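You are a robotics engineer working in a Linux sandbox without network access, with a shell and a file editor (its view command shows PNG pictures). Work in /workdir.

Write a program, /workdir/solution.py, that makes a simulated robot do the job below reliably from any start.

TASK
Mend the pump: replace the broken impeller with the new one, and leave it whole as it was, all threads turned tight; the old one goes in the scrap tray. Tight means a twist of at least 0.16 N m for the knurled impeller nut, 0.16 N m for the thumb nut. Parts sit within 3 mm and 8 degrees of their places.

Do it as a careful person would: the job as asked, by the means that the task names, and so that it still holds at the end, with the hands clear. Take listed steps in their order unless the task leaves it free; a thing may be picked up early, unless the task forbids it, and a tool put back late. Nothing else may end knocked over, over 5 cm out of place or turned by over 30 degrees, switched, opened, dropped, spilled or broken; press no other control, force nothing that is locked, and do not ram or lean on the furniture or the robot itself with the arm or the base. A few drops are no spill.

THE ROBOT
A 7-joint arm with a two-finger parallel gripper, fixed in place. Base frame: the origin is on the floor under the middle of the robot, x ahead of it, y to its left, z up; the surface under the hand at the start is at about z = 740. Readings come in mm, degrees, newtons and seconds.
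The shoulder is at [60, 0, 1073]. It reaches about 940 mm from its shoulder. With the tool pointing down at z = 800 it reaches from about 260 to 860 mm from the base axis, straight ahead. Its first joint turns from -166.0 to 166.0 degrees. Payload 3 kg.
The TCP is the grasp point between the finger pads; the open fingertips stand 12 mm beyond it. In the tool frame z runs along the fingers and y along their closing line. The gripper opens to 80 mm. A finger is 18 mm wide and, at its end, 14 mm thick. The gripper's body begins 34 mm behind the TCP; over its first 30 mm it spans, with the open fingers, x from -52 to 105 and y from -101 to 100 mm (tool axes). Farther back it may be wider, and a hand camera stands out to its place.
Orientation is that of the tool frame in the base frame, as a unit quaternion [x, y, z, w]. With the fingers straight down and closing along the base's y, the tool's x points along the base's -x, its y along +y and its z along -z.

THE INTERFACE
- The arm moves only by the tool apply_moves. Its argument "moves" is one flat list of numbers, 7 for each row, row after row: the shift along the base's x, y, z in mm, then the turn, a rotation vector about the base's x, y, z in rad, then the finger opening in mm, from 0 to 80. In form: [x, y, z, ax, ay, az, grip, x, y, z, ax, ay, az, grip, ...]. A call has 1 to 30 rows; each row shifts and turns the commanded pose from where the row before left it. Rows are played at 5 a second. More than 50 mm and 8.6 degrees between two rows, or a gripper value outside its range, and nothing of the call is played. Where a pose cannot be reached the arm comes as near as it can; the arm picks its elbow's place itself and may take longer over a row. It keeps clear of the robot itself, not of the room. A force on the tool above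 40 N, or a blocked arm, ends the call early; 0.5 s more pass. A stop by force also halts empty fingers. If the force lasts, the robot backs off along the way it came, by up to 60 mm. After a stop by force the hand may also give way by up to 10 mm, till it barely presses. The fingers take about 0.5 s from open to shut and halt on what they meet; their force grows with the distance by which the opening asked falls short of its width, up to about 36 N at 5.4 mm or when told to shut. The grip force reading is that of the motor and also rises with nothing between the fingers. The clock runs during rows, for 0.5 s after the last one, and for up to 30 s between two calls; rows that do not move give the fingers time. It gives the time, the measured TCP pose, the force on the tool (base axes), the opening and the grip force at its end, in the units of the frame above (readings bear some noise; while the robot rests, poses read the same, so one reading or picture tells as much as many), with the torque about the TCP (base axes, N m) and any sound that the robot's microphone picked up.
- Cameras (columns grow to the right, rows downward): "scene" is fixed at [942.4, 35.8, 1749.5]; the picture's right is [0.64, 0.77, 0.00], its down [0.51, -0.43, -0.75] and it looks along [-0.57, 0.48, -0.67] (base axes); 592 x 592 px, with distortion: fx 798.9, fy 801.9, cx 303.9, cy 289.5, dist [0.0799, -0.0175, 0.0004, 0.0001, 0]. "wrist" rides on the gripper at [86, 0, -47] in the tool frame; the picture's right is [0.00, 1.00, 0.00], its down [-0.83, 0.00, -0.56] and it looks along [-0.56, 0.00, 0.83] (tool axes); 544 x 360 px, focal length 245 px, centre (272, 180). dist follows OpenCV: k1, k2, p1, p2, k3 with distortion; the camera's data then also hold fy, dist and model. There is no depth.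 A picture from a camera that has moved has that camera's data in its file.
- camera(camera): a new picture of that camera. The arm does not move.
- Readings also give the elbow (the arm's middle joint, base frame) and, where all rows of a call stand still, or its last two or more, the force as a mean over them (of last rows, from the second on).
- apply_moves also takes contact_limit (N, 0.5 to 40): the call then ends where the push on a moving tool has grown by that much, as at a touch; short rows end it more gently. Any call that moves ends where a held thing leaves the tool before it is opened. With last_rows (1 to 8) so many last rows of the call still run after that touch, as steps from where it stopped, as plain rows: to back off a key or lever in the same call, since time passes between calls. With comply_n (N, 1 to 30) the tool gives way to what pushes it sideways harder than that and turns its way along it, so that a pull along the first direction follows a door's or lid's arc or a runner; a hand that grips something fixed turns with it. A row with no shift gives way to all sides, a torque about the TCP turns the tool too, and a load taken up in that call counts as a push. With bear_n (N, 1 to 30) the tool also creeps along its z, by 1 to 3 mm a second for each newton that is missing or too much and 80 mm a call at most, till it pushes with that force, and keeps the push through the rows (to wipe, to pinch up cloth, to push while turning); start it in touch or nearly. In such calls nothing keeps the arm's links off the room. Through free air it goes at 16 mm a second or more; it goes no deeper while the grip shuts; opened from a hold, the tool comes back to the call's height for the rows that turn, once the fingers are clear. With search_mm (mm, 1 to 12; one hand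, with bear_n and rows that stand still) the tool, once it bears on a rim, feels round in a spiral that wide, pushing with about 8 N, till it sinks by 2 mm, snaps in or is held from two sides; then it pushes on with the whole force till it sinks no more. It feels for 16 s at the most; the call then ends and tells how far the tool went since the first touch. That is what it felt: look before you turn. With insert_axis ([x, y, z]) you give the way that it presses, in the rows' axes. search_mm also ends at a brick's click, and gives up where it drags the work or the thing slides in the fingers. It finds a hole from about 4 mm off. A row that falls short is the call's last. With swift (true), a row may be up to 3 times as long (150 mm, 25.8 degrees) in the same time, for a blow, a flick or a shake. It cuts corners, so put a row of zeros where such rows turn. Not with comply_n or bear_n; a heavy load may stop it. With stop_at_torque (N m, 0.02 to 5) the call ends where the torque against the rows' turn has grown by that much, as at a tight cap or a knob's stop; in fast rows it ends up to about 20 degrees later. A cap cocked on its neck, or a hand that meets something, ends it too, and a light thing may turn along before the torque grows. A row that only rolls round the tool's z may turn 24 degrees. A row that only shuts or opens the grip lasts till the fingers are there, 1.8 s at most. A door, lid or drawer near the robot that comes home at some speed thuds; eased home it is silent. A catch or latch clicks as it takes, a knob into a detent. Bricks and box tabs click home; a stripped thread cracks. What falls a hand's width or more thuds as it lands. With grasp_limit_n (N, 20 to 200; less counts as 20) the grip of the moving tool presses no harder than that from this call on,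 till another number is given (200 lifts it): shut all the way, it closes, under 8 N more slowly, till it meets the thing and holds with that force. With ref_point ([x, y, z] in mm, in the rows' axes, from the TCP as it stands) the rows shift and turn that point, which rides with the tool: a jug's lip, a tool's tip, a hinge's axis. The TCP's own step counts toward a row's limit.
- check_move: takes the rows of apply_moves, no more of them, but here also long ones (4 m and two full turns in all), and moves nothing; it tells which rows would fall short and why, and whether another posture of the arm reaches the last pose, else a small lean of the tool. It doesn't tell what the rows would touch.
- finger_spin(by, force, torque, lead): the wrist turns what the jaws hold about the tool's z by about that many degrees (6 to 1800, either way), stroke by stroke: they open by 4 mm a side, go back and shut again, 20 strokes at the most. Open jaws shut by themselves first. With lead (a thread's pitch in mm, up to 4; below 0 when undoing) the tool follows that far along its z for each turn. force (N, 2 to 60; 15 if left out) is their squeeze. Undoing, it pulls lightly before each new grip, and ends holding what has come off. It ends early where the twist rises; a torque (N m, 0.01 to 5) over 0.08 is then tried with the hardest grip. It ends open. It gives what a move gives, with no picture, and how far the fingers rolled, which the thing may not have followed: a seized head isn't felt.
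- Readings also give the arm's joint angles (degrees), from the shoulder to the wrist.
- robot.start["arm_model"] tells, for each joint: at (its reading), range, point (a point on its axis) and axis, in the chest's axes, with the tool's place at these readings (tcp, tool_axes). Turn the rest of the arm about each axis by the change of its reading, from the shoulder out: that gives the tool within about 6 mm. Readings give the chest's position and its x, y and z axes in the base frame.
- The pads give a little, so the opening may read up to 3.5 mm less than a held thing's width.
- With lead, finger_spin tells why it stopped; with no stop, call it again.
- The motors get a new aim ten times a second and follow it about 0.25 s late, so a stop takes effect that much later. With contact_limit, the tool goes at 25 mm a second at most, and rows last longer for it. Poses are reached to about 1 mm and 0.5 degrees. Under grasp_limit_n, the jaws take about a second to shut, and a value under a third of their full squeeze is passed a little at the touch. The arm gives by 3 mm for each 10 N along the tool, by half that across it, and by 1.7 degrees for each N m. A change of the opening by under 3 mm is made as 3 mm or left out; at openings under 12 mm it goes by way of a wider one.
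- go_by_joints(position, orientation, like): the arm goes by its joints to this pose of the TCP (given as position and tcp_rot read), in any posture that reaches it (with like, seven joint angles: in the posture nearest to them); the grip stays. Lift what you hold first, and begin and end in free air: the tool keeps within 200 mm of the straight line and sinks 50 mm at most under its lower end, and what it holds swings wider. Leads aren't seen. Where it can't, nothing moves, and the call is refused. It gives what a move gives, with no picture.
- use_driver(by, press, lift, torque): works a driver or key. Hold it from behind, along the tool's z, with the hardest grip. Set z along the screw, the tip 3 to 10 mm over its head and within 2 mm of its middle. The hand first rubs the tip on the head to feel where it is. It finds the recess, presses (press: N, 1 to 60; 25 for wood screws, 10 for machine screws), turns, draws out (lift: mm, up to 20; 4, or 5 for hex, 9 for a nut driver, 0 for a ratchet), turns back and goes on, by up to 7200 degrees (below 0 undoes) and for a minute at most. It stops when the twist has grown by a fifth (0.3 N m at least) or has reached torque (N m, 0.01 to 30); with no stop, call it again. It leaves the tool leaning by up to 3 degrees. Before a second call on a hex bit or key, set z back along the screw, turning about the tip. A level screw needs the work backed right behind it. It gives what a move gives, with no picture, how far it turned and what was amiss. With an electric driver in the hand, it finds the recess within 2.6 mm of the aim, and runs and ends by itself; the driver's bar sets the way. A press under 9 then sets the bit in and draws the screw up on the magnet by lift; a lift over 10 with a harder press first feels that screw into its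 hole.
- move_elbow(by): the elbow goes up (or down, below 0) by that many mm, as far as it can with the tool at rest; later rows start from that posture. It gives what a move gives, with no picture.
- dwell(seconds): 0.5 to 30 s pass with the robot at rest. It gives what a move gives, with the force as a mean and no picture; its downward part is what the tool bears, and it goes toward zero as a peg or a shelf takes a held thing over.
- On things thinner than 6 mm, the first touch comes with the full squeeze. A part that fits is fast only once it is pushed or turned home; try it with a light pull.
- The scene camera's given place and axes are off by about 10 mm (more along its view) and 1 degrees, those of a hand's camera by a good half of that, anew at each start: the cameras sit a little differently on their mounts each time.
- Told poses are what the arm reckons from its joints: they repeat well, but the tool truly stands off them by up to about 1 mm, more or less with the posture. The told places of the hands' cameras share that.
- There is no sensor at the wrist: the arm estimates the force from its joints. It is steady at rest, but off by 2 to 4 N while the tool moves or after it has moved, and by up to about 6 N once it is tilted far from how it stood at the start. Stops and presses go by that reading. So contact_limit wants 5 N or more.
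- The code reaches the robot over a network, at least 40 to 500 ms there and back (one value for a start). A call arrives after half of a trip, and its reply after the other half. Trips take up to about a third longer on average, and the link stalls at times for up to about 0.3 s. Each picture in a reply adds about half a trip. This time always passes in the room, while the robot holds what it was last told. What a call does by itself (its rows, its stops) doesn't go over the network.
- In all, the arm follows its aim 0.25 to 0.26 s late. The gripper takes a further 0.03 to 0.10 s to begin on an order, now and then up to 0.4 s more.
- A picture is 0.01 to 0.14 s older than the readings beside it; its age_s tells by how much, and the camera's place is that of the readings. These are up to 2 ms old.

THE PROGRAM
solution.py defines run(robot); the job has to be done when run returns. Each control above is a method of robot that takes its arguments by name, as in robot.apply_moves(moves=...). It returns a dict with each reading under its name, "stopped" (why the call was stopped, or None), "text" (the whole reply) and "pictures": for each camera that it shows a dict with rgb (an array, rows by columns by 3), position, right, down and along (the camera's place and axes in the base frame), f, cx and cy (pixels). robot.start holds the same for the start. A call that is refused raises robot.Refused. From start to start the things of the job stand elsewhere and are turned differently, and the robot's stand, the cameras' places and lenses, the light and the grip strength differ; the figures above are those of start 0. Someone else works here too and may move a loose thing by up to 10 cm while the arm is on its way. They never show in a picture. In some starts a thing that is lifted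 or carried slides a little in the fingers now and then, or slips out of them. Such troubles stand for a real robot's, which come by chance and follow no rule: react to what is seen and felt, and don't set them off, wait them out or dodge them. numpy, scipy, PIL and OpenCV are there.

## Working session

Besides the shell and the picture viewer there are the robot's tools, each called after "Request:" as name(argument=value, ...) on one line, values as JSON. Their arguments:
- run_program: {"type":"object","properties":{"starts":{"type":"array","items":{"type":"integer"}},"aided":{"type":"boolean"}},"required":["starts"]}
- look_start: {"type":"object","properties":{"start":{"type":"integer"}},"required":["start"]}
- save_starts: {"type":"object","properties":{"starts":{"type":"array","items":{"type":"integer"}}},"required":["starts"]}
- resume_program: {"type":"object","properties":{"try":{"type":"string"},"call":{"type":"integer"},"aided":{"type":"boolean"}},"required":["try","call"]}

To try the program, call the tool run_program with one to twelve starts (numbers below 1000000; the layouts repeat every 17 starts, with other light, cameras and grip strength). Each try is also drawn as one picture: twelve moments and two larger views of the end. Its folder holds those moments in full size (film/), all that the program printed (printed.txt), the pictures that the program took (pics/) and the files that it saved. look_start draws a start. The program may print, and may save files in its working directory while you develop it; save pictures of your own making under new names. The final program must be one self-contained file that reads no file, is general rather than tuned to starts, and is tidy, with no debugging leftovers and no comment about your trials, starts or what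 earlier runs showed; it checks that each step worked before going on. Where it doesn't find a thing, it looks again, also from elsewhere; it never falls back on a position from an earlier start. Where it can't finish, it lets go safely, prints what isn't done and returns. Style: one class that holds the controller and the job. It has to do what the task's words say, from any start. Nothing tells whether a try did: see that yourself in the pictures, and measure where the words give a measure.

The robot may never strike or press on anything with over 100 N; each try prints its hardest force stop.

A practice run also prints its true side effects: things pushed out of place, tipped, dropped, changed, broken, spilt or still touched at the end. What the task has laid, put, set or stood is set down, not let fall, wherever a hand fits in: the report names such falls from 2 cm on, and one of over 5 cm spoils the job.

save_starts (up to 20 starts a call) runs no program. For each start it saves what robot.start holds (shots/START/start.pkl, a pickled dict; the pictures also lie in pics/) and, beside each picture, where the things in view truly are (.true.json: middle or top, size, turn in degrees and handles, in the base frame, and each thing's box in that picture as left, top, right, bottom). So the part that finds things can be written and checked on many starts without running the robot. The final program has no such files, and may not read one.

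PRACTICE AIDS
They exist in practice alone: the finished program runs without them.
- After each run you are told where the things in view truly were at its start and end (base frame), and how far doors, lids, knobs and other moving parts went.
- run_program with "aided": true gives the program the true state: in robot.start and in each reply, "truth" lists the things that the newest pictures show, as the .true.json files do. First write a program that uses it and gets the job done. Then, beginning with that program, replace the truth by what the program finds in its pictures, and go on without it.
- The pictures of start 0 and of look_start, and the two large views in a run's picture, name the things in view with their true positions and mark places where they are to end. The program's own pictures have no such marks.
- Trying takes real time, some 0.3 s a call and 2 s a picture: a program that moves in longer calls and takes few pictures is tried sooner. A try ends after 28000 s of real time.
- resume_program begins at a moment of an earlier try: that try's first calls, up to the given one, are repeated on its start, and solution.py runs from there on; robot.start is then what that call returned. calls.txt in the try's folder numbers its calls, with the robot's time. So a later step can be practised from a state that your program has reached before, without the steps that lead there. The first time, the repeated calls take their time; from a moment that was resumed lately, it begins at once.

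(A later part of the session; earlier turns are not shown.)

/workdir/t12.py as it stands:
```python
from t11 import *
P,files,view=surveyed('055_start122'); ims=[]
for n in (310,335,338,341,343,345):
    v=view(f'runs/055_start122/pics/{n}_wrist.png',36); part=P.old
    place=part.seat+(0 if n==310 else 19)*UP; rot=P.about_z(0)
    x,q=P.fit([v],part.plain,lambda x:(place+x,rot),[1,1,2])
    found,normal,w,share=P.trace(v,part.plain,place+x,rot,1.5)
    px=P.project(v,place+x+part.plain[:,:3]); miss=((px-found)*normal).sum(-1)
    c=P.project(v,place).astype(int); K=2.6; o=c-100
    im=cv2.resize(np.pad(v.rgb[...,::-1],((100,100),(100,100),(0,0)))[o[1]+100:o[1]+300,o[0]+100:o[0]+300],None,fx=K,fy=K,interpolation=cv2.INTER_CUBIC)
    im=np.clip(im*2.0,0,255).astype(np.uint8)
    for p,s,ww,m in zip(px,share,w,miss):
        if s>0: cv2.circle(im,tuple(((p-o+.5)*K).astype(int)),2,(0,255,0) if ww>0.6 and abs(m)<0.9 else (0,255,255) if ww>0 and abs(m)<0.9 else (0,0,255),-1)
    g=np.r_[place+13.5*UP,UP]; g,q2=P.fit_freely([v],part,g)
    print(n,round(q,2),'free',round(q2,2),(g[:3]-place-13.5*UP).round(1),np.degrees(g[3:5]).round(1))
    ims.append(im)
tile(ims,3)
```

```bash
cd /workdir && sed -n 310,690p pump.py
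```

```text
    # ---- Pictures

    @staticmethod
    def told_camera(picture):
        axes = np.array([picture['right'], picture['down'], picture['along']], float)
        return np.array(picture['position'], float), axes

    def view_of(self, picture):
        rgb = np.asarray(picture['rgb'], np.uint8)
        hue, saturation, value = cv2.split(cv2.cvtColor(cv2.GaussianBlur(rgb, (0, 0), 0.8).astype(np.float32) / 255,
                                                        cv2.COLOR_RGB2HSV))
        soft = cv2.GaussianBlur(np.log(rgb.astype(np.float32) + 5), (0, 0), 1.5)
        view = Record(told=self.told_camera(picture), focal=np.array([picture['f'], picture.get('fy', picture['f'])]),
                      middle=np.array([picture['cx'], picture['cy']]), hue=(hue + 180) % 360 - 180,
                      saturation=saturation, value=value, chroma=soft[..., 1:2] - soft[..., ::2],
                      log=cv2.GaussianBlur(np.log(rgb.astype(np.float32) + 20), (0, 0), 0.8))
        view.origin, view.axes = view.told
        return view

    def look(self):
        """A picture from the hand at rest, with the hand's pose and a mask of what the fingers leave in sight."""
        before = self.pose[:3]
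        for _ in range(3):
            view = self.view_of(self.robot.camera(camera='wrist')['pictures']['wrist'])
            view.rot = Rotation.from_matrix(view.told[1].T @ self.lens.axes)
            view.tcp = view.told[0] - view.rot.apply(self.lens.origin)
            if self.apart(view.tcp, before) < 0.6:
                break
            before = view.tcp
        self.remount(view, self.mount)
        view.sight = np.zeros_like(view.value)
        view.sight[3:-3, 3:-3] = 1
        for side in (-1, 1):
            for piece in (((12.5, 0, 15), (-12, 0, 19)), ((-10, 0, 19), (-34, 6, 45))):
                corners = np.array([[x, side * (self.width / 2 + y), z]
                                    for z, *ys in piece for y in ys for x in (-10, 10)])
                pixels = self.project(view, view.tcp + view.rot.apply(corners))
                cv2.fillConvexPoly(view.sight, cv2.convexHull(np.round(pixels).astype(np.int32)), 0)
        return view

    @staticmethod
    def remount(view, mount):
        """Corrects the told camera by a shift and a turn (in 0.01 rad) in its own axes."""
        origin, axes = view.told
        view.origin = origin + mount[:3] @ axes
        view.axes = Rotation.from_rotvec(mount[3:] / 100).as_matrix() @ axes

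    @staticmethod
    def project(view, points):
        local = (points - view.origin) @ view.axes.T
        return local[..., :2] / np.maximum(local[..., 2:], 1e-2) * view.focal + view.middle

    @staticmethod
    def on_plane(view, pixels, z):
        ray = (pixels - view.middle) / view.focal @ view.axes[:2] + view.axes[2]
        return view.origin + ray * (z - view.origin[2]) / np.minimum(ray[..., 2:], -1e-3)

    @staticmethod
    def sample(image, pixels):
        flat = np.clip(pixels, -9, 9999).reshape(-1, 2).astype(np.float32)
        grid = np.resize(flat, (len(flat) // 1024 + 1, 1024, 2))
        values = cv2.remap(np.asarray(image, np.float32), grid, None, cv2.INTER_LINEAR, borderMode=cv2.BORDER_REPLICATE)
        return values.reshape(-1, *image.shape[2:])[:len(flat)].reshape((*pixels.shape[:-1], *image.shape[2:]))

    def mask(self, view, colour):
        hues = {'red': (-15, 9), 'orange': (11, 28), 'brass': (27, 62)}
        if colour in hues:
            return (view.hue > hues[colour][0]) & (view.hue < hues[colour][1]) & (view.saturation > 0.33)
        bare = np.linalg.norm(view.chroma - self.tint, axis=-1) < 0.055
        usual = np.median(view.value[bare]) if bare.any() else 0.5
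        if colour == 'dark':
            return (view.value < 0.8 * usual) & ((view.saturation < 0.45) | (view.value < 0.25 * usual))
        if colour == 'grey':
            return (view.saturation < 0.33) & (view.value > np.where(bare, 1.2, 0.7) * usual)
        return bare & (view.value > 0.45 * usual)

    # ---- Edge models

    @staticmethod
    def outline(rings):
        """Rows of: point, outward normal, the side it is seen from, whether it bounds a wall, dark inside, keyed."""
        rows = []
        for kind, radius, z, count, sides in rings:
            angle = (np.arange(count) + 0.5) * 2 * np.pi / count
            facing = np.round(angle * sides / (2 * np.pi)) * 2 * np.pi / sides if sides else angle
            ring = (radius / np.cos(angle - facing))[:, None] * np.c_[np.cos(angle), np.sin(angle), 0 * angle] + z * UP
            flags = [np.sign(z - 1), kind == 'rim', kind in ('bore', 'hole', 'holes'), kind == 'holes' or sides > 0]
            for centre in STUDS if kind == 'holes' else [0]:
                rows.append(np.c_[ring + centre, np.cos(facing), np.sin(facing), 0 * angle, np.tile(flags, (count, 1))])
        return np.vstack(rows)

    def edges(self, view, model, place, turn):
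        """Where a model's edge points lie in a picture, their normals there, and each one's share of those in sight."""
        turn = np.swapaxes(turn, -1, -2)
        points = np.asarray(place)[..., None, :] + model[:, :3] @ turn
        outward = model[:, 3:6] @ turn
        pixels = self.project(view, points)
        along = self.project(view, points + 0.1 * np.cross(UP, model[:, 3:6]) @ turn) - pixels
        sight = view.origin - points
        above = (sight * turn[..., 2:, :]).sum(-1)
        length = np.linalg.norm(along, axis=-1)[..., None] + 1e-9
        normal = along[..., ::-1] * [-1, 1] * np.sign(above)[..., None] / length
        slant = 0.1 * np.linalg.norm(sight, axis=-1)
        facing = (above * model[:, 6] > slant) | ((model[:, 7] > 0) & ((sight * outward).sum(-1) > slant))
        seen = facing & (self.sample(view.sight, pixels) > 0.9)
        return pixels, normal, seen / np.maximum(seen.sum(-1), 0.5 * facing.sum(-1) + 1)[..., None]

    @staticmethod
    def contrast(step, dark):
        return np.where(dark > 0, step.mean(-1), np.sqrt((step ** 2).mean(-1)))

    def match(self, view, model, places, rot):
        """How well the picture's edges agree with the model at each of many places, with one turn or one for each."""
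        turns = np.broadcast_to(rot.as_matrix(), (len(places), 3, 3))
        scores = []
        for k in range(0, len(places), 1000):
            pixels, normal, share = self.edges(view, model, places[k:k + 1000], turns[k:k + 1000])
            across, along = (self.sample(view.log, pixels + way) - self.sample(view.log, pixels - way)
                             for way in (1.3 * normal, 1.3 * normal[..., ::-1] * [-1, 1]))
            strength = np.maximum(self.contrast(across, model[:, 8]) - np.sqrt((along ** 2).mean(-1)), 0)
            scores.append((strength / (strength + 0.08) * share).sum(-1))
        return np.concatenate(scores)

    def trace(self, view, model, place, rot, reach):
        """The picture's edges next to the model's: their pixels, normals, weights and shares."""
        pixels, normal, share = self.edges(view, model, place, rot.as_matrix())
        index, offsets = np.arange(len(model)), np.arange(-reach - 0.75, reach + 0.76, 0.25)
        profile = np.exp(self.sample(view.log, pixels[:, None] + offsets[:, None] * normal[:, None]))
        step = (profile[:, 4:] - profile[:, :-4]) / profile.mean((1, 2))[:, None, None]
        strength, offsets = self.contrast(step, model[:, 8:9]), offsets[3:-3]
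        peak = (strength[:, 1:-1] >= strength[:, :-2]) & (strength[:, 1:-1] >= strength[:, 2:])
        best = np.argmax(peak * strength[:, 1:-1] * np.exp(-0.5 * (offsets / reach) ** 2), 1)
        a, b, c = (strength[index, best + k] for k in range(3))
        shift = offsets[best] + 0.25 * np.clip(0.5 * (a - c) / np.minimum(a - 2 * b + c, -1e-6), -1, 1)
        weight = (share > 0) * peak[index, best] * np.clip(b / 0.08, 0, 1) * (b > 0.02)
        return pixels + shift[:, None] * normal, normal, weight, share

    def fit(self, views, model, pose_of, spread):
        """Fits the parameters of pose_of to the edges; gives them and the share of the edges that were found."""
        spread = np.asarray(spread, float)
        x = np.zeros(len(spread))

        def miss(x):
            place, rot = pose_of(x)
            points = place + rot.apply(model[:, :3])
            return (([self.project(view, points) for view in views] - found) * normal).sum(-1).ravel()

        for reach in (4, 2.5, 1.5, 1.5):
            traces = [self.trace(view, model, *pose_of(x), reach) for view in views]
            found, normal, weight, share = map(np.array, zip(*traces))
            for _ in range(3):
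                error = miss(x)
                slope = np.array([miss(x + 0.01 * unit) - error for unit in np.eye(len(x))]).T / 0.01
                trust = slope.T * weight.ravel() / (1 + (error / (0.35 * reach)) ** 2) ** 2
                x = x - np.linalg.solve(trust @ slope + np.diag(spread ** -2), trust @ error + x / spread ** 2)
        return x, self.better((weight * share * (np.abs(miss(x)) < 0.9).reshape(weight.shape)).sum(1))

    @staticmethod
    def better(scores):
        """The mean over several pictures but the worst, in which the thing may be hidden."""
        return np.sort(scores, axis=0)[min(1, len(scores) - 1):].mean(0)

    def refine(self, view, part, place, yaw, spread):
        """Fits an upright part from a place near its own; gives place, yaw and quality."""
        x, quality = self.fit([view], part.model, lambda x: (place + x[:3], self.about_z(yaw + x[3])), [*spread, 1e-2])
        place = place + x[:3]
        if part.period:
            keyed = part.model[part.model[:, 9] > 0]
            yaws = yaw + np.arange(-part.period / 2, part.period / 2, 1.0)
            yaw = max(yaws, key=lambda turn: self.match(view, keyed, place[None], self.about_z(turn))[0])
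            x, quality = self.fit([view], part.model, lambda x: (place + x[:3], self.about_z(yaw + x[3])), [*spread, 3])
            place, yaw = place + x[:3], yaw + x[3]
        return place, yaw, quality

    def search(self, view, part, around, radius, allowed=None):
        """The best fit of an upright part on the level of a place, within a radius of it."""
        step = 1.5 * (view.origin[2] - around[2]) / view.focal[0]
        span = np.arange(-radius, radius + step, step)
        places = around + np.stack(np.meshgrid(span, span, [0]), -1).reshape(-1, 3)
        places = places[self.apart(places, around) <= radius]
        if allowed:
            places = places[allowed(places)]
        faces = self.project(view, places[:, None] + self.circle(*part.face))
        share = self.sample(self.mask(view, part.colour) * view.sight, faces).mean(1)
        places = places[share >= max(0.5, share.max(initial=0) - 0.25)]
        best = around, part.yaw, 0.0
        if len(places):
            yaws = part.yaw + (np.arange(-44, 45, 4) if part is self.tray else np.zeros(1))
            scores = np.array([self.match(view, part.model[::2], places, self.about_z(yaw)) for yaw in yaws])
            for _ in range(3):
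                turn, index = np.unravel_index(scores.argmax(), scores.shape)
                if scores[turn, index] > 0:
                    found = self.refine(view, part, places[index], yaws[turn], [3, 3, 0.1])
                    best = max(best, found, key=lambda fit: fit[2])
                    scores[:, self.apart(places, places[index]) < 4 * step] = 0
        return best

    def likeness(self, views, masks, part, guesses, sharp):
        """Scores guesses [middle, axis]: the part's colour within and not around it, and, if sharp, its edges."""
        rots = self.along(guesses[:, 3:])
        places = guesses[:, :3] - guesses[:, 3:] * part.height / 2
        radius, top = part.face
        rings = np.vstack([self.circle(radius, top), self.circle(0.75 * radius, top / 2),
                           self.circle(1.1 * part.radius + 4, top / 2)])
        points = places[:, None] + rings @ np.swapaxes(rots.as_matrix(), 1, 2)
        scores = []
        for view, mask in zip(views, masks):
            shown = self.sample(mask, self.project(view, points))
            scores.append(shown[:, :24].mean(1) - shown[:, 24:].mean(1))
            if sharp:
                scores[-1] += 4 * self.match(view, part.plain[::2], places, rots)
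        sunk = np.minimum(points[:, :12, 2].min(1), places[:, 2] + guesses[:, 5] * part.height) < self.table - 3
        return self.better(scores) - 5 * (sunk | ~self.may_rest(guesses[:, :3], part))

    def may_rest(self, middles, part):
        """Whether a part with its middle there is neither inside another thing nor in mid-air."""
        gaps = self.gaps(middles[:, None], part)
        support = np.minimum(gaps[:, 1:].min(1), middles[:, 2] - self.table)
        return (gaps.min(1) > -5) & (support < part.radius + 8)

    def scan(self, views, part, around, radius):
        """Finds the pose of a part that may lie anyhow, by a random search over several pictures that narrows in."""
        random = np.random.default_rng(0)
        mirroring = 0.5 if part is self.plate else 0
        masks = [np.maximum(self.mask(view, part.colour), mirroring * self.mask(view, 'table')) for view in views]
        masks = [cv2.GaussianBlur(mask * view.sight, (0, 0), 1.5) for mask, view in zip(masks, views)]

        def scatter(near, shift, lean):
            scale = np.repeat([shift, lean], 3) * np.repeat(random.uniform(0.1, 1, (*near.shape[:-1], 2)) ** 2, 3, -1)
            guesses = near + random.normal(size=near.shape) * scale
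            guesses[..., 3:] /= np.linalg.norm(guesses[..., 3:], axis=-1, keepdims=True)
            guesses[..., 3:] *= np.where(guesses[..., 5:] > -0.1, 1, -1)
            return guesses

        def leaders(guesses, count, sharp):
            scores, chosen = self.likeness(views, masks, part, guesses, sharp), []
            for _ in range(count):
                chosen.append(guesses[scores.argmax()])
                scores[np.linalg.norm((guesses - chosen[-1]) * np.repeat([3 / part.radius, 2], 3), axis=1) < 1] = -9
            return np.array(chosen)

        def climb(best, shift, lean, tries, sharp):
            guesses = scatter(np.repeat(best[:, None], tries, 1), shift, lean)
            guesses[:, 0] = best
            scores = self.likeness(views, masks, part, guesses.reshape(-1, 6), sharp).reshape(-1, tries)
            return guesses[np.arange(len(best)), scores.argmax(1)]

        def polish(guess):
            for _ in range(2):
                guess, quality = self.fit_freely(views, part, guess)
            colour = self.likeness(views, masks, part, guess[None], False)[0]
            return quality + 0.5 * colour if quality > 0.5 and colour > 0.15 else 0, guess

        middles = [*around[:2], self.table] + random.uniform([-radius, -radius, 5], [radius, radius, 135], (300000, 3))
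        middles = middles[self.may_rest(middles, part)][:80000]
        best = leaders(scatter(np.c_[middles, np.tile(UP, (len(middles), 1))], 0, 5), 80, False)
        for _ in range(3):
            best = climb(best, 0.5 * part.radius, 0.8, 120, False)
        best = leaders(best, 24, False)
        for count in (16, 16, 10, 10, 10, 6):
            best = leaders(climb(best, 6, 40 / part.radius, 7000 // len(best), True), count, True)
        score, guess = max(map(polish, best), key=lambda fit: fit[0])
        if score > 0.77:
            part.place, part.axis, part.seen = guess[:3] - guess[3:] * part.height / 2, guess[3:], True
            if part.period == IMPELLER['period'] and not self.hub_shows(views, part):
                part.place, part.axis = part.place + 3 * part.axis, -part.axis
        return score > 0.77

    def fit_freely(self, views, part, guess):
        def pose_of(x):
            rot = self.along(guess[3:]) * Rotation.from_rotvec(np.radians([x[3], x[4], 0]))
            return guess[:3] + x[:3] - rot.apply(UP) * part.height / 2, rot

        x, quality = self.fit(views, part.plain, pose_of, [4, 4, 4, 10, 10])
        return np.r_[guess[:3] + x[:3], pose_of(x)[1].apply(UP)], quality

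    def hub_shows(self, views, part):
        hub = part.plain[part.plain[:, 2] > part.body]
        return self.fit(views, hub, lambda x: (part.place + x, self.along(part.axis)), [0.5, 0.5, 0.5])[1] > 0.45

    # ---- The pump and the table

    def nut_triangle(self, view, distortion=None):
        """The pump's middle and yaw from three orange blobs that lie as its thumb nuts do, or None."""
        _, _, stats, centres = cv2.connectedComponentsWithStats(self.mask(view, 'orange').astype(np.uint8))
        pixels = centres[1:][stats[1:, cv2.CC_STAT_AREA] > 25]
        if len(pixels) < 3:
            return None
        if distortion is not None:
            matrix = np.array([[view.focal[0], 0, view.middle[0]], [0, view.focal[1], view.middle[1]], [0, 0, 1]])
            pixels = cv2.undistortPoints(pixels[:, None], matrix, np.array(distortion, float), P=matrix)[:, 0]
        points = self.on_plane(view, pixels, self.table + PUMP_TOP - 6)
        trios = points[list(combinations(range(len(points)), 3))]
        errors = np.abs(self.apart(trios, np.roll(trios, 1, 1)) - self.apart(STUDS[0], STUDS[1])).max(1)
        middles = trios.mean(1)
        cage = self.sample(view.value, self.project(view, middles[:, None] + self.circle(35, -8))).mean(1)
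        errors[(cage > 0.75 * np.median(view.value)) | (self.apart(middles, self.shoulder) > 900)] = np.inf
        if errors.min() > 14:
            return None
        corners, middle = trios[errors.argmin()], middles[errors.argmin()]
        spokes = (corners - middle) @ [1, 1j, 0]
        return np.array([*middle[:2], self.table]), np.degrees(np.angle((spokes ** 3).sum())) / 3 - 90

    def overview(self, place, side, height=290.0):
        over = np.array([*place[:2], self.table + height])
        self.travel(self.within_reach(self.hand(over, self.bearing(place) + side)))
        return self.look()

    def spot_pump(self):
        """Finds the pump roughly: in the room's picture, else by looking over the table from the hand."""
        picture = self.robot.camera(camera='scene')['pictures']['scene']
        seen = self.nut_triangle(self.view_of(picture), picture.get('dist'))
        self.take_posture(min(self.bearing(seen[0] if seen else self.pose), 100))
        sweep = [self.shoulder + self.about_z(bearing).apply([560, 0, 0]) for bearing in (90, 60, 30, 0, -30, -60)]
        for place in ([seen[0]] if seen else []) + sweep:
            seen = self.nut_triangle(self.overview(place, 0, 330))
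            if seen:
                self.pump, self.pump_yaw = seen
                return
        raise RuntimeError('the pump is not in sight')

    def calibrate(self, views, radius):
        """Solves for the pump's pose and the hand camera's true mounting, from the thumb nuts seen from all sides."""
        nut = self.nuts[0]
        top = nut.height * UP

        def seats(x):
            return self.pump + x[6:9] + nut.level * UP + self.about_z(self.pump_yaw + x[9]).apply(STUDS)

        def errors(x):
            for view in views:
                self.remount(view, x[:6])
            tops = seats(x) + top
            misses = [self.project(view, tops[k]) - pixel for view, k, pixel in sightings]
            return np.r_[np.ravel(misses), x[:3] / 20, x[3:6] / 4]

        x, sightings = np.r_[self.mount, np.zeros(4)], []
        for view in views:
            self.remount(view, self.mount)
            for k, seat in enumerate(seats(x)):
                place, _, quality = self.refine(view, nut, self.search(view, nut, seat, radius)[0], 0, [3, 3, 3])
                if quality > 0.5:
                    sightings.append((view, k, self.project(view, place + top)))
        if len(sightings) < 1.5 * len(views):
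            raise RuntimeError('the thumb nuts are not seen well enough')
        x = least_squares(errors, x, loss='soft_l1', f_scale=0.5).x
        if np.median(np.abs(errors(x))) > 0.7:
            raise RuntimeError('the views of the pump disagree')
        self.mount, self.pump, self.pump_yaw = x[:6], self.pump + x[6:9], self.pump_yaw + x[9]
        self.table = self.pump[2]

    def seen_at(self, views, layer, points):
        """The values of one layer of the pictures at those of the points that are in sight."""
        pixels = [self.project(view, points) for view in views]
        return np.concatenate([self.sample(getattr(view, layer), at)[self.sample(view.sight, at) > 0.9]
                               for view, at in zip(views, pixels)])

    def chart(self, view):
        """Enters what a picture shows of the bare table in the map."""
        pixels = self.project(view, np.dstack([self.cells, np.full(self.free.shape, self.table)]))
        slope = self.apart(self.cells, view.origin) / (view.origin[2] - self.table)
        seen = (self.sample(view.sight, pixels) > 0.9) & (slope < 2.2)
        bare = seen & (self.sample(self.mask(view, 'table'), pixels) > 0.5)
        self.free = np.where(seen & (slope < 0.6), bare, self.free | bare)

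    def on_map(self, layer, points):
        return self.sample(layer, (points[..., :2] - self.cells[0, 0]) / CELL)

    @staticmethod
    def room_in(area):
        return CELL * cv2.distanceTransform(area.astype(np.uint8), cv2.DIST_L2, 5)

    def chart_walls(self):
        """Maps the distance to the table's front edge, and to every wide area behind it that isn't bare table."""
        behind = np.any([self.on_map(self.free, self.cells * share) > 0.9 for share in np.arange(0.4, 1, 0.03)], 0)
        cores = (self.room_in(behind & ~self.free) >= 90) & (self.apart(self.cells, self.pump) > 200)
        tall = self.room_in(~cores) < 95
        self.wall, self.brink = self.room_in(~tall) - self.room_in(tall), self.room_in(behind)

    def survey(self):
```

```bash
cd /workdir && sed -n 690,1062p pump.py; cat t13.py
```

```text
    def survey(self):
        """Measures the pump, maps the table, finds the new impeller and the tray, and plans where parts will lie."""
        self.spot_pump()
        high = [self.overview(self.pump, side) for side in (-90, 0, 90, 180)]
        self.calibrate(high, 40)
        near = []
        for height, side, roll in ((175, 144, 0), (175, 48, 0), (190, 20, 20), (190, 20, -20), (175, -48, 0)):
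            self.move(self.within_reach(self.hand(self.pump + height * UP, self.bearing(self.pump) + side, roll=roll)))
            near.append(self.look())
        for radius in (20, 4):
            self.calibrate(high + near, radius)
        self.pump_yaw = min(self.pump_yaw + np.array([0, 120, -120]), key=lambda yaw: np.mean(
            self.seen_at(high, 'chroma', self.pump + self.about_z(yaw).apply(BASE_CORNERS))[:, 1]))
        self.tint = np.median(self.seen_at(high, 'chroma', self.pump + self.circle(150, 0, 90)), 0)
        for view in high:
            self.chart(view)
        self.chart_walls()
        for part, middle in zip(self.things[:-1], [*self.about_z(self.pump_yaw).apply(STUDS), *np.zeros((5, 3))]):
            part.seat = self.pump + middle + part.level * UP
            part.yaw = self.pump_yaw
            part.place = None if part is self.new else part.seat
        for thing in (self.new, self.tray):
            if not any(self.sight(view, thing, self.pump, 480) for view in high):
                thing.place = self.pump
                self.locate(thing)
        for part in (self.cage, self.plate, *self.nuts, self.knurled):
            self.choose_spot(part)

    def room_for(self, part):
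        """A map of the room that would be left round a part."""
        room = self.room_in(cv2.medianBlur(self.free.astype(np.uint8), 3))
        for other in self.things:
            for place in (other.place, other.spot):
                if other is not part and place is not None:
                    room = np.minimum(room, self.apart(self.cells, place) - other.radius)
        return room - max(part.radius, 25)

    def choose_spot(self, part, wanted=38):
        """Picks a place for a part: roomy, handy, well in from the table's edge and clear of the robot's mast."""
        room = self.room_for(part)
        way, reach = self.apart(self.cells, self.pump), self.apart(self.cells, self.shoulder)
        bearing = self.bearing(self.cells)
        cost = self.apart(self.cells, part.seat) + sum(weight * np.maximum(excess, 0) for weight, excess in (
            (6, wanted - room), (3, 170 + part.radius / 2 - way), (6, 140 - self.wall),
            (2, 160 - part.radius - self.brink), (8, bearing - 108), (2, reach - 690), (2, 440 - reach)))
        cost[(room < 15) | (way < 150) | (reach < 370) | (reach > 750) | (bearing > 118)] = np.inf
        if not np.isfinite(cost.min()):
            raise RuntimeError(f'there is no room for the {part.name}')
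        part.spot = np.array([*self.cells[np.unravel_index(cost.argmin(), cost.shape)], self.table])

    def check_spot(self, part):
        """Looks whether the place meant for a part is still bare, and picks another if it isn't."""
        for _ in range(4):
            self.travel(self.within_reach(self.hand(part.spot + 200 * UP, self.bearing(part.spot), back=10)))
            self.chart(self.look())
            if self.on_map(self.room_for(part), part.spot) > 8:
                return
            self.choose_spot(part)

    # ---- Finding things

    def sight(self, view, thing, around, radius):
        """Looks in a picture for a thing that stands on the table, and notes its place."""
        def allowed(places):
            clear = (self.apart(places, self.pump) > PUMP_RADIUS + thing.radius) & (self.on_map(self.wall, places) > 0)
            for other in self.things:
                if other is not thing and other.place is not None and other.colour == thing.colour:
                    clear &= self.apart(places, other.place) > other.radius
            return clear

        place, yaw, quality = self.search(view, thing, np.array([*around[:2], self.table]), radius, allowed)
        if quality > 0.55:
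            thing.place, thing.axis, thing.yaw, thing.seen = place, UP, yaw, True
        return quality > 0.55

    def station(self, place):
        """The nearest place over the table round which the hand can turn freely."""
        reach = self.apart(self.cells, self.shoulder)
        fit = (self.wall > 120) & (self.brink > 30) & (reach > 380) & (reach < 720) & (self.bearing(self.cells) < 112)
        cells = np.vstack([self.cells[fit], self.pump[:2]])
        return np.array([*cells[self.apart(cells, place).argmin()], self.table])

    def look_round(self, thing, place, radius, height):
        views = (self.overview(self.station(place), side, height) for side in (-90, 0, 90, 180))
        if thing is self.tray:
            return any(self.sight(view, thing, place, 2 * radius) for view in views)
        views = list(views)
        for view in views:
            self.chart(view)
        return self.scan(views, thing, place, radius)

    def locate(self, thing):
        """Looks for a thing from four sides: at its last place, at the pump, all round it, and from higher up."""
        ring = sorted(self.pump + self.circle(260, 0, 6), key=partial(self.apart, thing.place))
        places = [thing.place, self.pump, *ring]
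        for height in (200, 260):
            for k, place in enumerate(places):
                fresh = all(self.apart(place, other) > 60 for other in places[:k])
                if fresh and self.look_round(thing, place, 200, height):
                    near = self.apart(self.station(thing.place), self.station(place)) < 70
                    if near or self.look_round(thing, thing.place, 110, 200):
                        return
        raise LookupError(f'the {thing.name} is nowhere to be seen')

    def viewpoint(self, part, pose):
        """A pose over a grip from which the part is seen nearly from above."""
        pose = self.raised(pose, 75)
        back = pose + [*self.about_z(pose[3]).apply([min(45, 78 - part.radius), 0, 0]), 0, 0, 0]
        return self.within_reach(back if self.clearance(back, part).min() > 10 else pose)

    def seat_hand(self, part):
        """The hand's yaw at a seat: for keyed parts, with the camera between two studs."""
        bearing = self.bearing(part.seat)
        return self.nearest(self.pump_yaw + 90, bearing + 20, 120) if part.period else bearing + 12

    def on_seat(self, part):
        """Looks, from up to three sides, whether a part sits on its studs or shaft, and notes how far over its seat."""
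        if self.apart(part.place, self.pump) > PUMP_RADIUS + 20:
            return False
        model, rot = part.plain, self.about_z(self.pump_yaw)
        first = self.seat_hand(part)
        for yaw in (first, first + 120, first - 120):
            pose = self.hand(part.seat + part.hold * UP, yaw)
            if not self.wrist_allows(pose):
                continue
            self.travel(self.viewpoint(part, pose) if part.period else self.raised(pose, 75))
            view = self.look()
            rises = [0] if part.untouched else np.arange(-2, 25, 0.5)
            places = part.seat + self.about_z(yaw).apply([[0, y, z] for y in np.arange(-2, 2.1, 0.5) for z in rises])
            place = places[self.match(view, model, places, rot).argmax()]
            shift, quality = self.fit([view], model, lambda x: (place + self.about_z(yaw).apply(x), rot),
                                      [1, 1, 0.3] if part.untouched else [0.3, 1, 2])
            place = place + self.about_z(yaw).apply(shift)
            face = self.project(view, place + self.circle(*part.face))
            shown = self.sample(self.mask(view, part.colour), face).mean()
            if quality > 0.55 and shown > 0.4 and self.apart(place, part.seat) < 3:
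                if part.untouched and part is not self.old:
                    part.seat = np.array([*place[:2], part.seat[2]])
                part.place, part.axis, part.yaw = place, UP, self.pump_yaw
                part.rise = 0.0 if part.untouched else place[2] - part.seat[2]
                return True
        return part.untouched

    # ---- Gripping and carrying

    def gaps(self, points, part):
        """The gaps from a set of points to the walls, the pump's base, other things (as posts) and the tray's rim."""
        turn = self.about_z(self.pump_yaw)
        posts = [(*self.pump, PUMP_RADIUS, PUMP_TOP if self.held else 60), (*self.pump, 5, SHAFT_TIP)]
        posts += [(*self.pump + stud, 5, STUD_TIP) for stud in turn.apply(STUDS)]
        posts += [(*self.pump + bolt, 5, 10) for bolt in turn.apply(BASE_BOLTS)]
        posts += [(*self.pump + point, 15, 7) for point in turn.apply(OUTLET)]
        for other in self.things[:-1]:
            if other is not part and other.place is not None:
                posts.append((*other.place, other.radius, other.body))
                if other.height > other.body:
                    posts.append((*other.place, other.width / 2, other.height))
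        posts, points = np.array(posts), points[..., None, :]
        height = points[..., 2] - self.table

        def squarely_from(place, yaw):
            return np.abs((points - place) @ self.about_z(yaw).as_matrix()[:, :2]).max(-1)

        gaps = [self.on_map(self.wall, points) + 0.45 * height,
                np.maximum(squarely_from(self.pump, self.pump_yaw) - 75, height - 6),
                np.maximum(self.apart(points, posts) - posts[:, 3], points[..., 2] - posts[:, 2] - posts[:, 4])]
        if self.tray.place is not None:
            beside = np.abs(squarely_from(self.tray.place, self.tray.yaw) - 60) - 3
            gaps.append(np.maximum(beside, height - self.tray.height))
        return np.concatenate(gaps, -1).min(-2)

    def clearance(self, pose, part):
        """The hand's gaps at a pose; the one to the table, which is well known, counts fourfold."""
        half = max(self.grip, self.width, part.opening) / 2 if self.held else self.grip / 2
        fingers = [[x, side * (half + y), z] for x in (-9, 0, 9) for side in (-1, 1)
                   for y, z in ((0, 12), (7, 12), (14, 12), (21, -6), (28, -25))]
        points = pose[:3] + self.turn_of(pose).apply(np.vstack([HAND, fingers]))
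        return np.r_[self.gaps(points, part), 4 * (points[:len(HAND), 2].min() - self.table - 2)]

    def best_hand(self, part, choices):
        """The cheapest of choices (price, pose, ...), counting in the lack of room and reach, and earlier failures."""
        def cost(choice):
            price, pose = choice[:2]
            gaps = self.clearance(pose, part)
            return (price + (0.3 * np.maximum(20 - gaps, 0) + 4 * np.maximum(4 - gaps, 0)).sum()
                    + 3 * max(0, self.stretch(pose) - REACH)
                    + 30 * sum(np.abs(pose - other).max() < 14 for other in self.blocked))

        ranked = []
        allowed = [choice for choice in choices if self.wrist_allows(choice[1])]
        for choice in sorted(allowed, key=lambda choice: choice[0]):
            if ranked and choice[0] > ranked[0][0] + 25:
                break
            insort(ranked, (cost(choice), choice), key=lambda entry: entry[0])
        return next((choice for _, choice in ranked[:60] if self.can_reach(choice[1])), ranked[0][1])

    def level_grip(self, part):
        """The pose for a grip from which a part that stands on the table goes straight onto the pump, or None."""
        if part.axis[2] < 0.98 or abs(part.place[2] - self.table) > 3:
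            return None
        liked = self.bearing(part.seat) + STROKE[1] if part.lead else self.seat_hand(part)
        for step in (360, 60) if part.period else (15,):
            fitting = self.nearest(liked + part.yaw - self.pump_yaw, liked, step)
            choices = [(0.01 * abs(turn), self.hand(part.place + part.hold * UP, fitting + turn))
                       for turn in range(-720, 721, step)]
            if any(self.wrist_allows(pose) and self.stretch(pose) < REACH for _, pose in choices):
                pose = self.best_hand(part, choices)[1]
                if self.clearance(pose, part).min() > 6:
                    return pose
        return None

    def rough_grips(self, part):
        """The grips on a part that lies anyhow: price, pose, and the hand's pitch and roll that would stand it up."""
        lowest = (part.place + self.along(part.axis).apply(part.hull))[:, 2].min()
        for yaw in np.degrees(np.arctan2(part.axis[1], part.axis[0])) + np.arange(-540, 541, 15):
            x, y, z = self.about_z(-yaw).apply(part.axis)
            tilt, skew = np.degrees([np.arctan2(x, z), abs(np.arcsin(np.clip(y, -1, 1)))])
            by_faces = bool(part.lead) and skew > 60
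            for pitch in PITCHES:
                upright = 0 if by_faces else self.nearest(pitch - tilt, 10, 180 if part.lead else 360)
                if part.lead or part.axis[2] < 0:
                    place = part.place + part.axis * (part.height / 2 if part.lead else 1.5)
                    place[2] = max(place[2] + 5.5, lowest + 14.5 + 0.08 * min(abs(pitch), 35))
                    price = 0 if part is self.old else 0.3 * max(0, -32 - upright, upright - 52)
                else:
                    place = part.place + part.axis * (part.hold + 0.14 * abs(upright))
                    price = 0.3 * abs(upright) + 5 * max(0, abs(upright) - 30)
                price += 0.15 * abs(pitch) + (120 - skew if by_faces else 1.5 * skew)
                yield price, self.hand(place, yaw, pitch), upright, 90 * by_faces

    def reach_down(self, part, pose):
        """Brings the open fingers round a part, feeling for anything in their way."""
        self.grip, part.seen = part.opening, False
        over = self.raised(pose, part.height + 18 - part.hold)
        self.move(self.raised(pose, max(self.aim[2], over[2]) - pose[2]))
        self.move(over)
        for _ in range(3):
            if self.lower(pose[2] + 1, 8, 5) or self.pose[2] < pose[2] + 3:
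                self.settle(pose)
                return
            self.move(self.raised(pose, self.pose[2] + 3 - pose[2]))
        self.blocked.append(pose)
        raise RuntimeError(f'something is in the way of the fingers at the {part.name}')

    def grasp(self, part):
        """Shuts the fingers on a part that stands at its known place."""
        self.jaws(0)
        if abs(self.width - part.width) > 4:
            self.jaws(part.opening + 10)
            raise RuntimeError(f'the fingers missed the {part.name}')
        self.hold(part)
        self.check_grip()

    def hold(self, part, pitch=0.0, roll=0.0, rough=False):
        """Notes how a part lies in the fingers."""
        middle = self.turn_of(self.pose).inv().apply(part.place + part.axis * part.height / 2 - self.pose[:3])
        part.offset = middle * [1, 0, 1] - self.lying(pitch, roll).apply(UP) * part.height / 2
        part.pitch, part.roll, part.twist, part.slide = pitch, roll, part.yaw - self.pose[3], 0.0
        part.gripped, part.rough, part.first_look = self.width, rough, None
        part.untouched = part.seen = False
        self.held = part

    def in_hand(self, view, state):
        """Fits the held part, starting from a state [offset, pitch, twist]; gives the state and the quality."""
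        part = self.held

        def pose_of(x):
            x = state + x
            return view.tcp + view.rot.apply(x[:3]), view.rot * self.lying(x[3]) * self.about_z(x[4])

        x, quality = self.fit([view], part.model, pose_of, [1.5, 1, 1, 2, 2 if part.period else 1e-2])
        return state + x, quality

    def check_grip(self):
        """Looks whether the held part has moved in the fingers since the first look, and follows it."""
        part = self.held
        if part.rough:
            return
        view = self.look()
        known = np.r_[part.offset, part.pitch, part.twist]
        if part.first_look is None:
            part.first_look = self.in_hand(view, known)
            return
        first, first_quality = part.first_look
        state, quality = self.in_hand(view, first)
        if quality < 0.85 * first_quality:
            slides = np.array([[x, 0, z] for x in np.arange(-12, 12.1) for z in np.arange(-4, 15.1)])
            guesses = []
            for pivot in np.arange(-40, 41, 4):
                offsets = Rotation.from_euler('y', -pivot, degrees=True).apply(first[:3]) + slides
                rot = view.rot * self.lying(first[3] + pivot) * self.about_z(first[4])
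                scores = self.match(view, part.model[::2], view.tcp + view.rot.apply(offsets), rot)
                guesses.append((scores.max(), np.r_[offsets[scores.argmax()], first[3] + pivot, first[4]]))
            fits = [self.in_hand(view, guess) for _, guess in sorted(guesses, key=lambda pair: -pair[0])[:4]]
            state, quality = max([(state, quality + 0.05), *fits], key=lambda fit: fit[1])
        if part.period == 120:
            fits = [self.in_hand(view, state + [0, 0, 0, 0, turn]) for turn in np.arange(-9, 9.1, 1.5)]
            state, quality = max([(state, quality + 0.02), *fits], key=lambda fit: fit[1])
        change = state - first
        large = part.radius > 30
        if np.linalg.norm(change[:3]) > (0.8 if large else 1.5) or np.abs(change[3:]).max() > (1.5 if large else 5):
            known += change * [1, 0, 1, large or abs(change[3]) > 5, 1]
            part.offset, part.pitch, part.twist = known[:3], known[3], known[4]
            part.slide += np.linalg.norm(change[:3])
            part.first_look = state, quality

    def load(self, pose):
        """The outline of the held part and of the fingertips, from the TCP."""
        part = self.held
        outline = part.offset + self.lying(part.pitch, part.roll).apply(part.hull)
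        return self.turn_of(pose).apply(np.vstack([outline, [-9, 0, 12], [9, 0, 12]]))

    def carrying(self, place, yaw, pitch=None):
        """The pose that brings the held part over a place, with its lowest point on it."""
        pose = self.hand(place, yaw, self.held.pitch if pitch is None else pitch)
        pose[:3] -= [*self.turn_of(pose).apply(self.held.offset)[:2], self.load(pose)[:, 2].min()]
        return pose

    def pick_level(self, part):
        """Takes up a part that stands free on the table, after a fresh look at it; tells whether it could."""
        self.grip = part.opening
        pose = self.level_grip(part)
        for _ in range(5):
            if pose is None:
                break
            expected, planned = part.place, pose
            self.travel(self.viewpoint(part, pose))
            view = self.look()
            if not (self.sight(view, part, expected, 10) or self.sight(view, part, expected, 120)):
                break
            pose = self.level_grip(part)
            if pose is not None and np.abs(pose - planned).max() < 12:
                self.reach_down(part, pose)
                self.grasp(part)
                return True
        return False

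    def pick_roughly(self, part):
        """Takes up a part that lies tilted, far off or in a tight place, so that it can be set down better."""
        self.grip, part.seen = 80 if part.axis[2] < 0 and not part.lead else part.opening + 4, False
        _, pose, pitch, roll = self.best_hand(part, self.rough_grips(part))
        over = self.cruising(pose)
        self.blocked.append(pose)
        self.travel(over)
        self.settle(over)
        for _ in range(4):
            before = self.pose[2]
            if self.glide(pose, 4, contact_limit=8) or self.pose[2] > before - 2:
                self.move(self.raised(pose, max(self.pose[2] - pose[2], 0) + 0.8 * (self.force[2] > 4)))
                break
        if self.pose[2] < pose[2] + 9:
            opening = self.grip
            self.jaws(0)
            if self.width > 10:
                self.blocked.pop()
                self.hold(part, pitch, roll, rough=True)
                return
            self.jaws(opening)
        self.move(over, 15)
        raise RuntimeError(f'the fingers did not get hold of the {part.name}')

    def pick(self, part):
        if not (part.seen and self.pick_level(part)):
            self.locate(part)
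            if not self.pick_level(part):
                self.pick_roughly(part)

    def landing(self, place):
        """The pose in which the held part is best set down on a place: as upright as the hand allows."""
        part = self.held
        pitches = [pitch for pitch in part.pitch + np.arange(-200, 201, 4) if PITCHES[0] <= pitch <= PITCHES[-1]]
        weight = 0 if part is self.old and part.axis[2] < 0 else 1
        choices = [(weight * abs(pitch - part.pitch) + 0.1 * abs(pitch) + 0.01 * abs(turn),
import re,glob,numpy as np
from lv import *
seen=set()
for d in sorted(glob.glob('runs/0[45][0-9]_start*/log.txt')):
    run=d.split('/')[1]; s=run.split('start')[1]
    m=re.search(r'LOOK (\d+) [^\n]*\n *seat broken impeller True',open(d).read())
    if not m or s in seen or not glob.glob(f'runs/{run}/L001.pkl'): continue
    seen.add(s)
    P,v,_=restore(run,m[1])
    ring=lambda v,rs,z:P.seen_at([v],'chroma',P.pump+np.vstack([P.circle(r,z,48) for r in rs]))[:,1]
    imp=ring(v,(20,26,32),50); cas=ring(v,(48,60),66)
    vs=[restore(run,n)[1] for n in (1,2,3,4)]
    for w in vs: P.remount(w,P.mount)
    cage=np.median(P.seen_at(vs,'chroma',P.pump+P.circle(10,112))[:,1])
    print(run,'tint %.2f cage %.2f'%(P.tint[1],cage),'imp-cage',(np.percentile(imp,[5,50,95])-cage).round(2),'casing-cage',(np.percentile(cas,[5,50,95])-cage).round(2))
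```

```bash
cd /workdir && python3 t12.py; cat runs/055_start122/printed.txt; sed -n 1,400p dev.py; grep -n "" runs/055_start122/calls.txt | sed -n 270,345p | cut -c1-170
```

```text
310 0.79 free 0.86 [ 0.  -0.1  0.2] [-0.5 -0.6]
335 0.43 free 0.95 [-0.3 -1.3  0.6] [-2.9 -5.6]
338 0.48 free 0.93 [-0.3 -0.7  0.6] [-2.6 -4.8]
341 0.43 free 0.88 [-0.6 -0.9  0.7] [-3.2 -4.9]
343 0.62 free 0.96 [-1.1 -0.9  1.4] [-3.3 -5. ]
345 0.46 free 0.93 [-0.4 -1.7  0.6] [-2.5 -5.3]
Trying again: the broken impeller slipped out of the fingers.
Stopped: the broken impeller is nowhere to be seen. Not done: take off the broken impeller; fit the new impeller; fit the impeller nut; fit the suction plate; fit the strainer cage; fit the thumb nut 3; fit the thumb nut 2; fit the thumb nut 1; retighten the thumb nut 3; retighten the thumb nut 2; retighten the thumb nut 1.


# ======================= development harness =======================
import pickle, traceback, time, json
STOP_AFTER = None
NAMES = ('apply_moves', 'camera', 'finger_spin', 'go_by_joints', 'move_elbow', 'dwell', 'check_move')
class Dev(PumpRepair):
    def __init__(self, robot):
        self.f = open('log.txt', 'w'); self.depth = 0; self.n = 0; self.truth = []; self.calls = 0
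        self.raw = robot
        super().__init__(Record(start=robot.start, Refused=robot.Refused, **{n: partial(self.call, n) for n in NAMES}))
    def log(self, *a):
        print('  ' * self.depth + ' '.join(self.fmt(x) for x in a), file=self.f, flush=True)
    def fmt(self, x):
        if isinstance(x, Record): return getattr(x, 'name', 'view%s' % getattr(x, 'n', ''))
        if isinstance(x, np.ndarray): return str(np.round(x.astype(float), 1).tolist()) if x.size < 12 else 'arr'
        if isinstance(x, (float, np.floating)): return '%.2f' % x
        if isinstance(x, (tuple, list)): return '(' + ' '.join(self.fmt(y) for y in x[:8]) + ')'
        return 'fn' if callable(x) else str(x)
    def call(self, name, **kw):
        self.calls += 1
        r = getattr(self.raw, name)(**kw)
        if name == 'check_move':
            self.log('#%d check' % self.calls, [k for k in r if k not in ('text', 'pictures', 'stopped', 'truth')], r['text'][:150].replace('\n', ' | '))
        elif name == 'camera':
            self.truth = r.get('truth') or []; self.pic = r['pictures'][kw['camera']]
        else:
            m = np.array(kw.pop('moves', [0] * 7)).reshape(-1, 7)
            extra = ' | '.join(l for l in r['text'].split('chest axes')[1].split('\n')[1:] if 'stops so far' not in l)[:200] if '\n' in r['text'].split('chest axes')[1] else ''
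            self.log('#%d' % self.calls, r['time_s'], name if name != 'apply_moves' else '%dr %s a%.0f g%.0f' % (len(m), np.round(m[:, :3].sum(0), 1).tolist(), np.degrees(m[:, 5].sum()), m[-1, 6]),
                     kw if name != 'go_by_joints' and kw else '', '->', r['position'], 'F', r['force'], 'Tz', r['ft_torque'][2], 'w', r['gripper_width'], 'gf', r['grasp_force'], 'j3', r['joint angles'][2], extra)
            if 'heard' in extra and 'thud' not in extra: print(r['time_s'], extra[:60])
        return r
    def look(self):
        v = super().look(); self.n += 1; v.n = self.n; v.truth = self.truth
        pic = dict(self.pic); pic['rgb'] = cv2.imencode('.png', np.asarray(pic['rgb'], np.uint8)[..., ::-1], [cv2.IMWRITE_PNG_COMPRESSION, 3])[1]
        h = self.held
        pickle.dump(dict(pic=pic, truth=self.truth, width=self.width, mount=self.mount, lens=vars(self.lens), tint=self.tint, table=self.table, pump=self.pump, pump_yaw=self.pump_yaw, pose=self.pose,
                         held=h and dict(name=h.name, state=np.r_[h.offset, h.pitch, h.twist], first=h.first_look)), open('L%03d.pkl' % self.n, 'wb'))
        self.log('#%d LOOK' % self.calls, self.n, self.pose); return v
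    def true(self, part, place):
        key = {'impeller nut': 'knurled', 'scrap tray': 'scrap tray'}.get(part.name, part.name.rstrip(' 123'))
        ts = [t for t in self.truth if key in t['name'] and 'centre' in t]
        if not ts or place is None: return 'truth -'
        t = min(ts, key=lambda t: np.linalg.norm(np.array(t['centre']) - place))
        c = np.array(t['centre']) - [0, 0, part.height / 2]
        return 'truth %s yaw %s tilt %s err %s' % (c.tolist(), t['yaw'], t.get('tilt'), np.round(place - c, 1).tolist())
    def search(self, view, part, around, radius, allowed=None):
        t = time.time(); r = super().search(view, part, around, radius, allowed)
        if self.wall is not None: self.log('search', part, view, 'R', radius, r, self.true(part, r[0]), 't', time.time() - t)
        return r
    def scan(self, views, part, around, radius):
        t = time.time(); r = super().scan(views, part, around, radius)
        self.truth = sum((v.truth for v in views), [])
        key = {'impeller nut': 'knurled'}.get(part.name, part.name.rstrip(' 123'))
        mid = part.place + part.axis * part.height / 2
        ts = sorted((t for t in self.truth if key in t['name'] and 'centre' in t), key=lambda t: np.linalg.norm(t['centre'] - mid))
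        msg = 'SCAN %s L%d %s r%.0f z%.0f tilt%.0f | true %s' % (part.name, self.n - 3, r, self.apart(mid, self.pump), mid[2] - self.table, np.degrees(np.arccos(part.axis[2])),
              ts and 'err %s tilt %s' % (np.round(mid - ts[0]['centre'], 1).tolist(), ts[0].get('tilt')))
        self.log(msg, part.place, part.axis, 't', time.time() - t); print('%.0f' % self.reply['time_s'], msg)
        return r
    def best_hand(self, part, choices):
        t = time.time(); r = super().best_hand(part, choices)
        self.log('best', part, r, 'gaps', np.sort(self.clearance(r[1], part))[:4], 'stretch', self.stretch(r[1]), 't', time.time() - t); return r
    def fit(self, *a):
        r = super().fit(*a); self.lastfit = r; return r
    def on_seat(self, part):
        s = part.seat.copy(); r = super().on_seat(part); self.log('seat', part, r, self.lastfit, 'd', part.place - s, self.true(part, part.place)); return r
    def check_grip(self):
        p = self.held; self.fits = []; super().check_grip()
        if p.rough: return
        place = self.pose[:3] + self.turn_of(self.pose).apply(p.offset)
        self.log('grip', p, 'state', np.r_[p.offset, p.pitch, p.twist], 'slide', p.slide, 'first', p.first_look, 'fits', self.fits[:1], max(self.fits, key=lambda f: f[1]) if len(self.fits) > 1 else '', self.true(p, place))
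        if p.slide: print('%.0f slid' % self.reply['time_s'], p.name, self.fmt(np.r_[p.offset, p.pitch]))
    def in_hand(self, view, state):
        r = super().in_hand(view, state); self.fits.append(r); return r
    def calibrate(self, views, radius):
        super().calibrate(views, radius); self.log('calib', self.mount, self.pump, self.pump_yaw, self.true(self.cage, self.pump + 70 * UP))
    def attempt(self, step):
        def wrapped():
            try: step()
            except Exception as e:
                self.log('TROUBLE', repr(e)); print('%.0f' % self.reply['time_s'], 'TROUBLE', str(e)[:90])
                if type(e) is not LookupError and not isinstance(e, (RuntimeError, self.robot.Refused)): traceback.print_exc(file=self.f); traceback.print_exc()
                elif self.truth:
                    self.call('camera', camera='scene'); self.log('scene truth', json.dumps([(t['name'], t.get('centre'), t.get('tilt')) for t in self.truth]))
                raise
        r = super().attempt(wrapped)
        self.k = getattr(self, 'k', 0) + 1
        skip = ('robot', 'raw', 'f', 'pic', 'reply', 'cells')
        pickle.dump({k: v for k, v in vars(self).items() if k not in skip}, open('state%02d.pkl' % self.k, 'wb'))
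        self.log('STEP', self.k, 'call', self.calls, 'time', self.reply['time_s'], r, [(p, p.spot) for p in self.things if p.spot is not None] if self.k == 1 else '')
        return r
    def steps(self):
        return super().steps()[getattr(self, 'skip', 0):STOP_AFTER]
def _trace(name):
    base = getattr(Dev, name)
    def f(self, *a, **k):
        self.log('>' + name, *a); self.depth += 1
        try: return base(self, *a, **k)
        finally: self.depth -= 1
    setattr(Dev, name, f)
for _n in 'take_off put_on pick pick_level pick_roughly look_round park scrap locate unscrew run_down retighten torque_down pull_impeller press_home slip_on sink reach_down set_down check_spot settle'.split():
    if hasattr(Dev, _n): _trace(_n)
STATES = []
START = None
def resumed(robot):
    import base64, zlib
    load = lambda s: pickle.loads(zlib.decompress(base64.b64decode(s)))
    st = min(map(load, STATES), key=lambda s: np.linalg.norm(s['pose'][:3] - robot.start['position']))
    d = Dev(Record(start=load(START), Refused=robot.Refused, **{n: getattr(robot, n) for n in NAMES}))
    held = st.pop('held'); d.held = None
    for a, b in zip(d.things, st.pop('things')):
        for k, v in vars(b).items():
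            if k in ('place', 'yaw', 'spot', 'seat', 'rise', 'untouched', 'axis', 'seen'): setattr(a, k, v)
    for k in ('nuts', 'cage', 'plate', 'knurled', 'old', 'new', 'tray', 'lastfit', 'fits'): st.pop(k, None)
    vars(d).update({k: v for k, v in st.items() if k not in ('drops', 'dropped')}); d.skip = getattr(d, 'k', 0); d.depth = 0
    d.read(d.robot.dwell(seconds=0.5))
    return d
def main(d): d.work()
def run(robot):
    d = resumed(robot) if STATES else Dev(robot)
    main(d); print('t', d.reply['time_s'], 'pics', d.n, 'calls', d.calls)
270:270 571.6 s apply_moves
271:271 572.9 s apply_moves
272:272 579.8 s apply_moves
273:273 580.9 s apply_moves
274:274 582.1 s apply_moves
275:275 583.2 s apply_moves
276:276 584.3 s apply_moves
277:277 586.3 s apply_moves
278:278 587.8 s apply_moves
279:279 588.9 s apply_moves
280:280 590.1 s apply_moves
281:281 597.0 s apply_moves
282:282 598.5 s apply_moves
283:283 600.0 s apply_moves
284:284 600.4 s camera
285:285 602.3 s apply_moves
286:286 604.2 s dwell
287:287 605.5 s apply_moves
288:288 606.5 s apply_moves
289:289 607.8 s apply_moves
290:290 608.2 s camera
291:291 612.5 s apply_moves
292:292 613.0 s camera
293:293 620.2 s apply_moves
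294:294 621.3 s apply_moves
295:295 621.7 s camera
296:296 623.4 s apply_moves
297:297 623.8 s camera
298:298 627.2 s apply_moves
299:299 627.6 s camera
300:300 631.1 s apply_moves
301:301 631.5 s camera
302:302 635.0 s apply_moves
303:303 635.4 s camera
304:304 649.2 s apply_moves
305:305 651.2 s apply_moves
306:306 651.6 s camera
307:307 655.1 s apply_moves
308:308 655.5 s camera
309:309 659.0 s apply_moves
310:310 659.4 s camera
311:311 660.0 s camera
312:312 663.5 s apply_moves
313:313 663.8 s camera
314:314 677.5 s apply_moves
315:315 678.9 s apply_moves
316:316 679.3 s camera
317:317 682.8 s apply_moves
318:318 683.1 s camera
319:319 686.6 s apply_moves
320:320 687.0 s camera
321:321 690.5 s apply_moves
322:322 690.9 s camera
323:323 704.7 s apply_moves
324:324 706.6 s apply_moves
325:325 706.9 s camera
326:326 710.4 s apply_moves
327:327 710.8 s camera
328:328 714.3 s apply_moves
329:329 714.6 s camera
330:330 718.2 s apply_moves
331:331 718.6 s camera
332:332 732.1 s apply_moves
333:333 733.3 s apply_moves
334:334 733.7 s camera
335:335 737.2 s apply_moves
336:336 737.5 s camera
337:337 738.1 s camera
338:338 741.6 s apply_moves
339:339 742.0 s camera
340:340 745.5 s apply_moves
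341:341 745.8 s camera
342:342 759.3 s apply_moves
343:343 761.0 s apply_moves
344:344 761.3 s camera
345:345 764.8 s apply_moves
```

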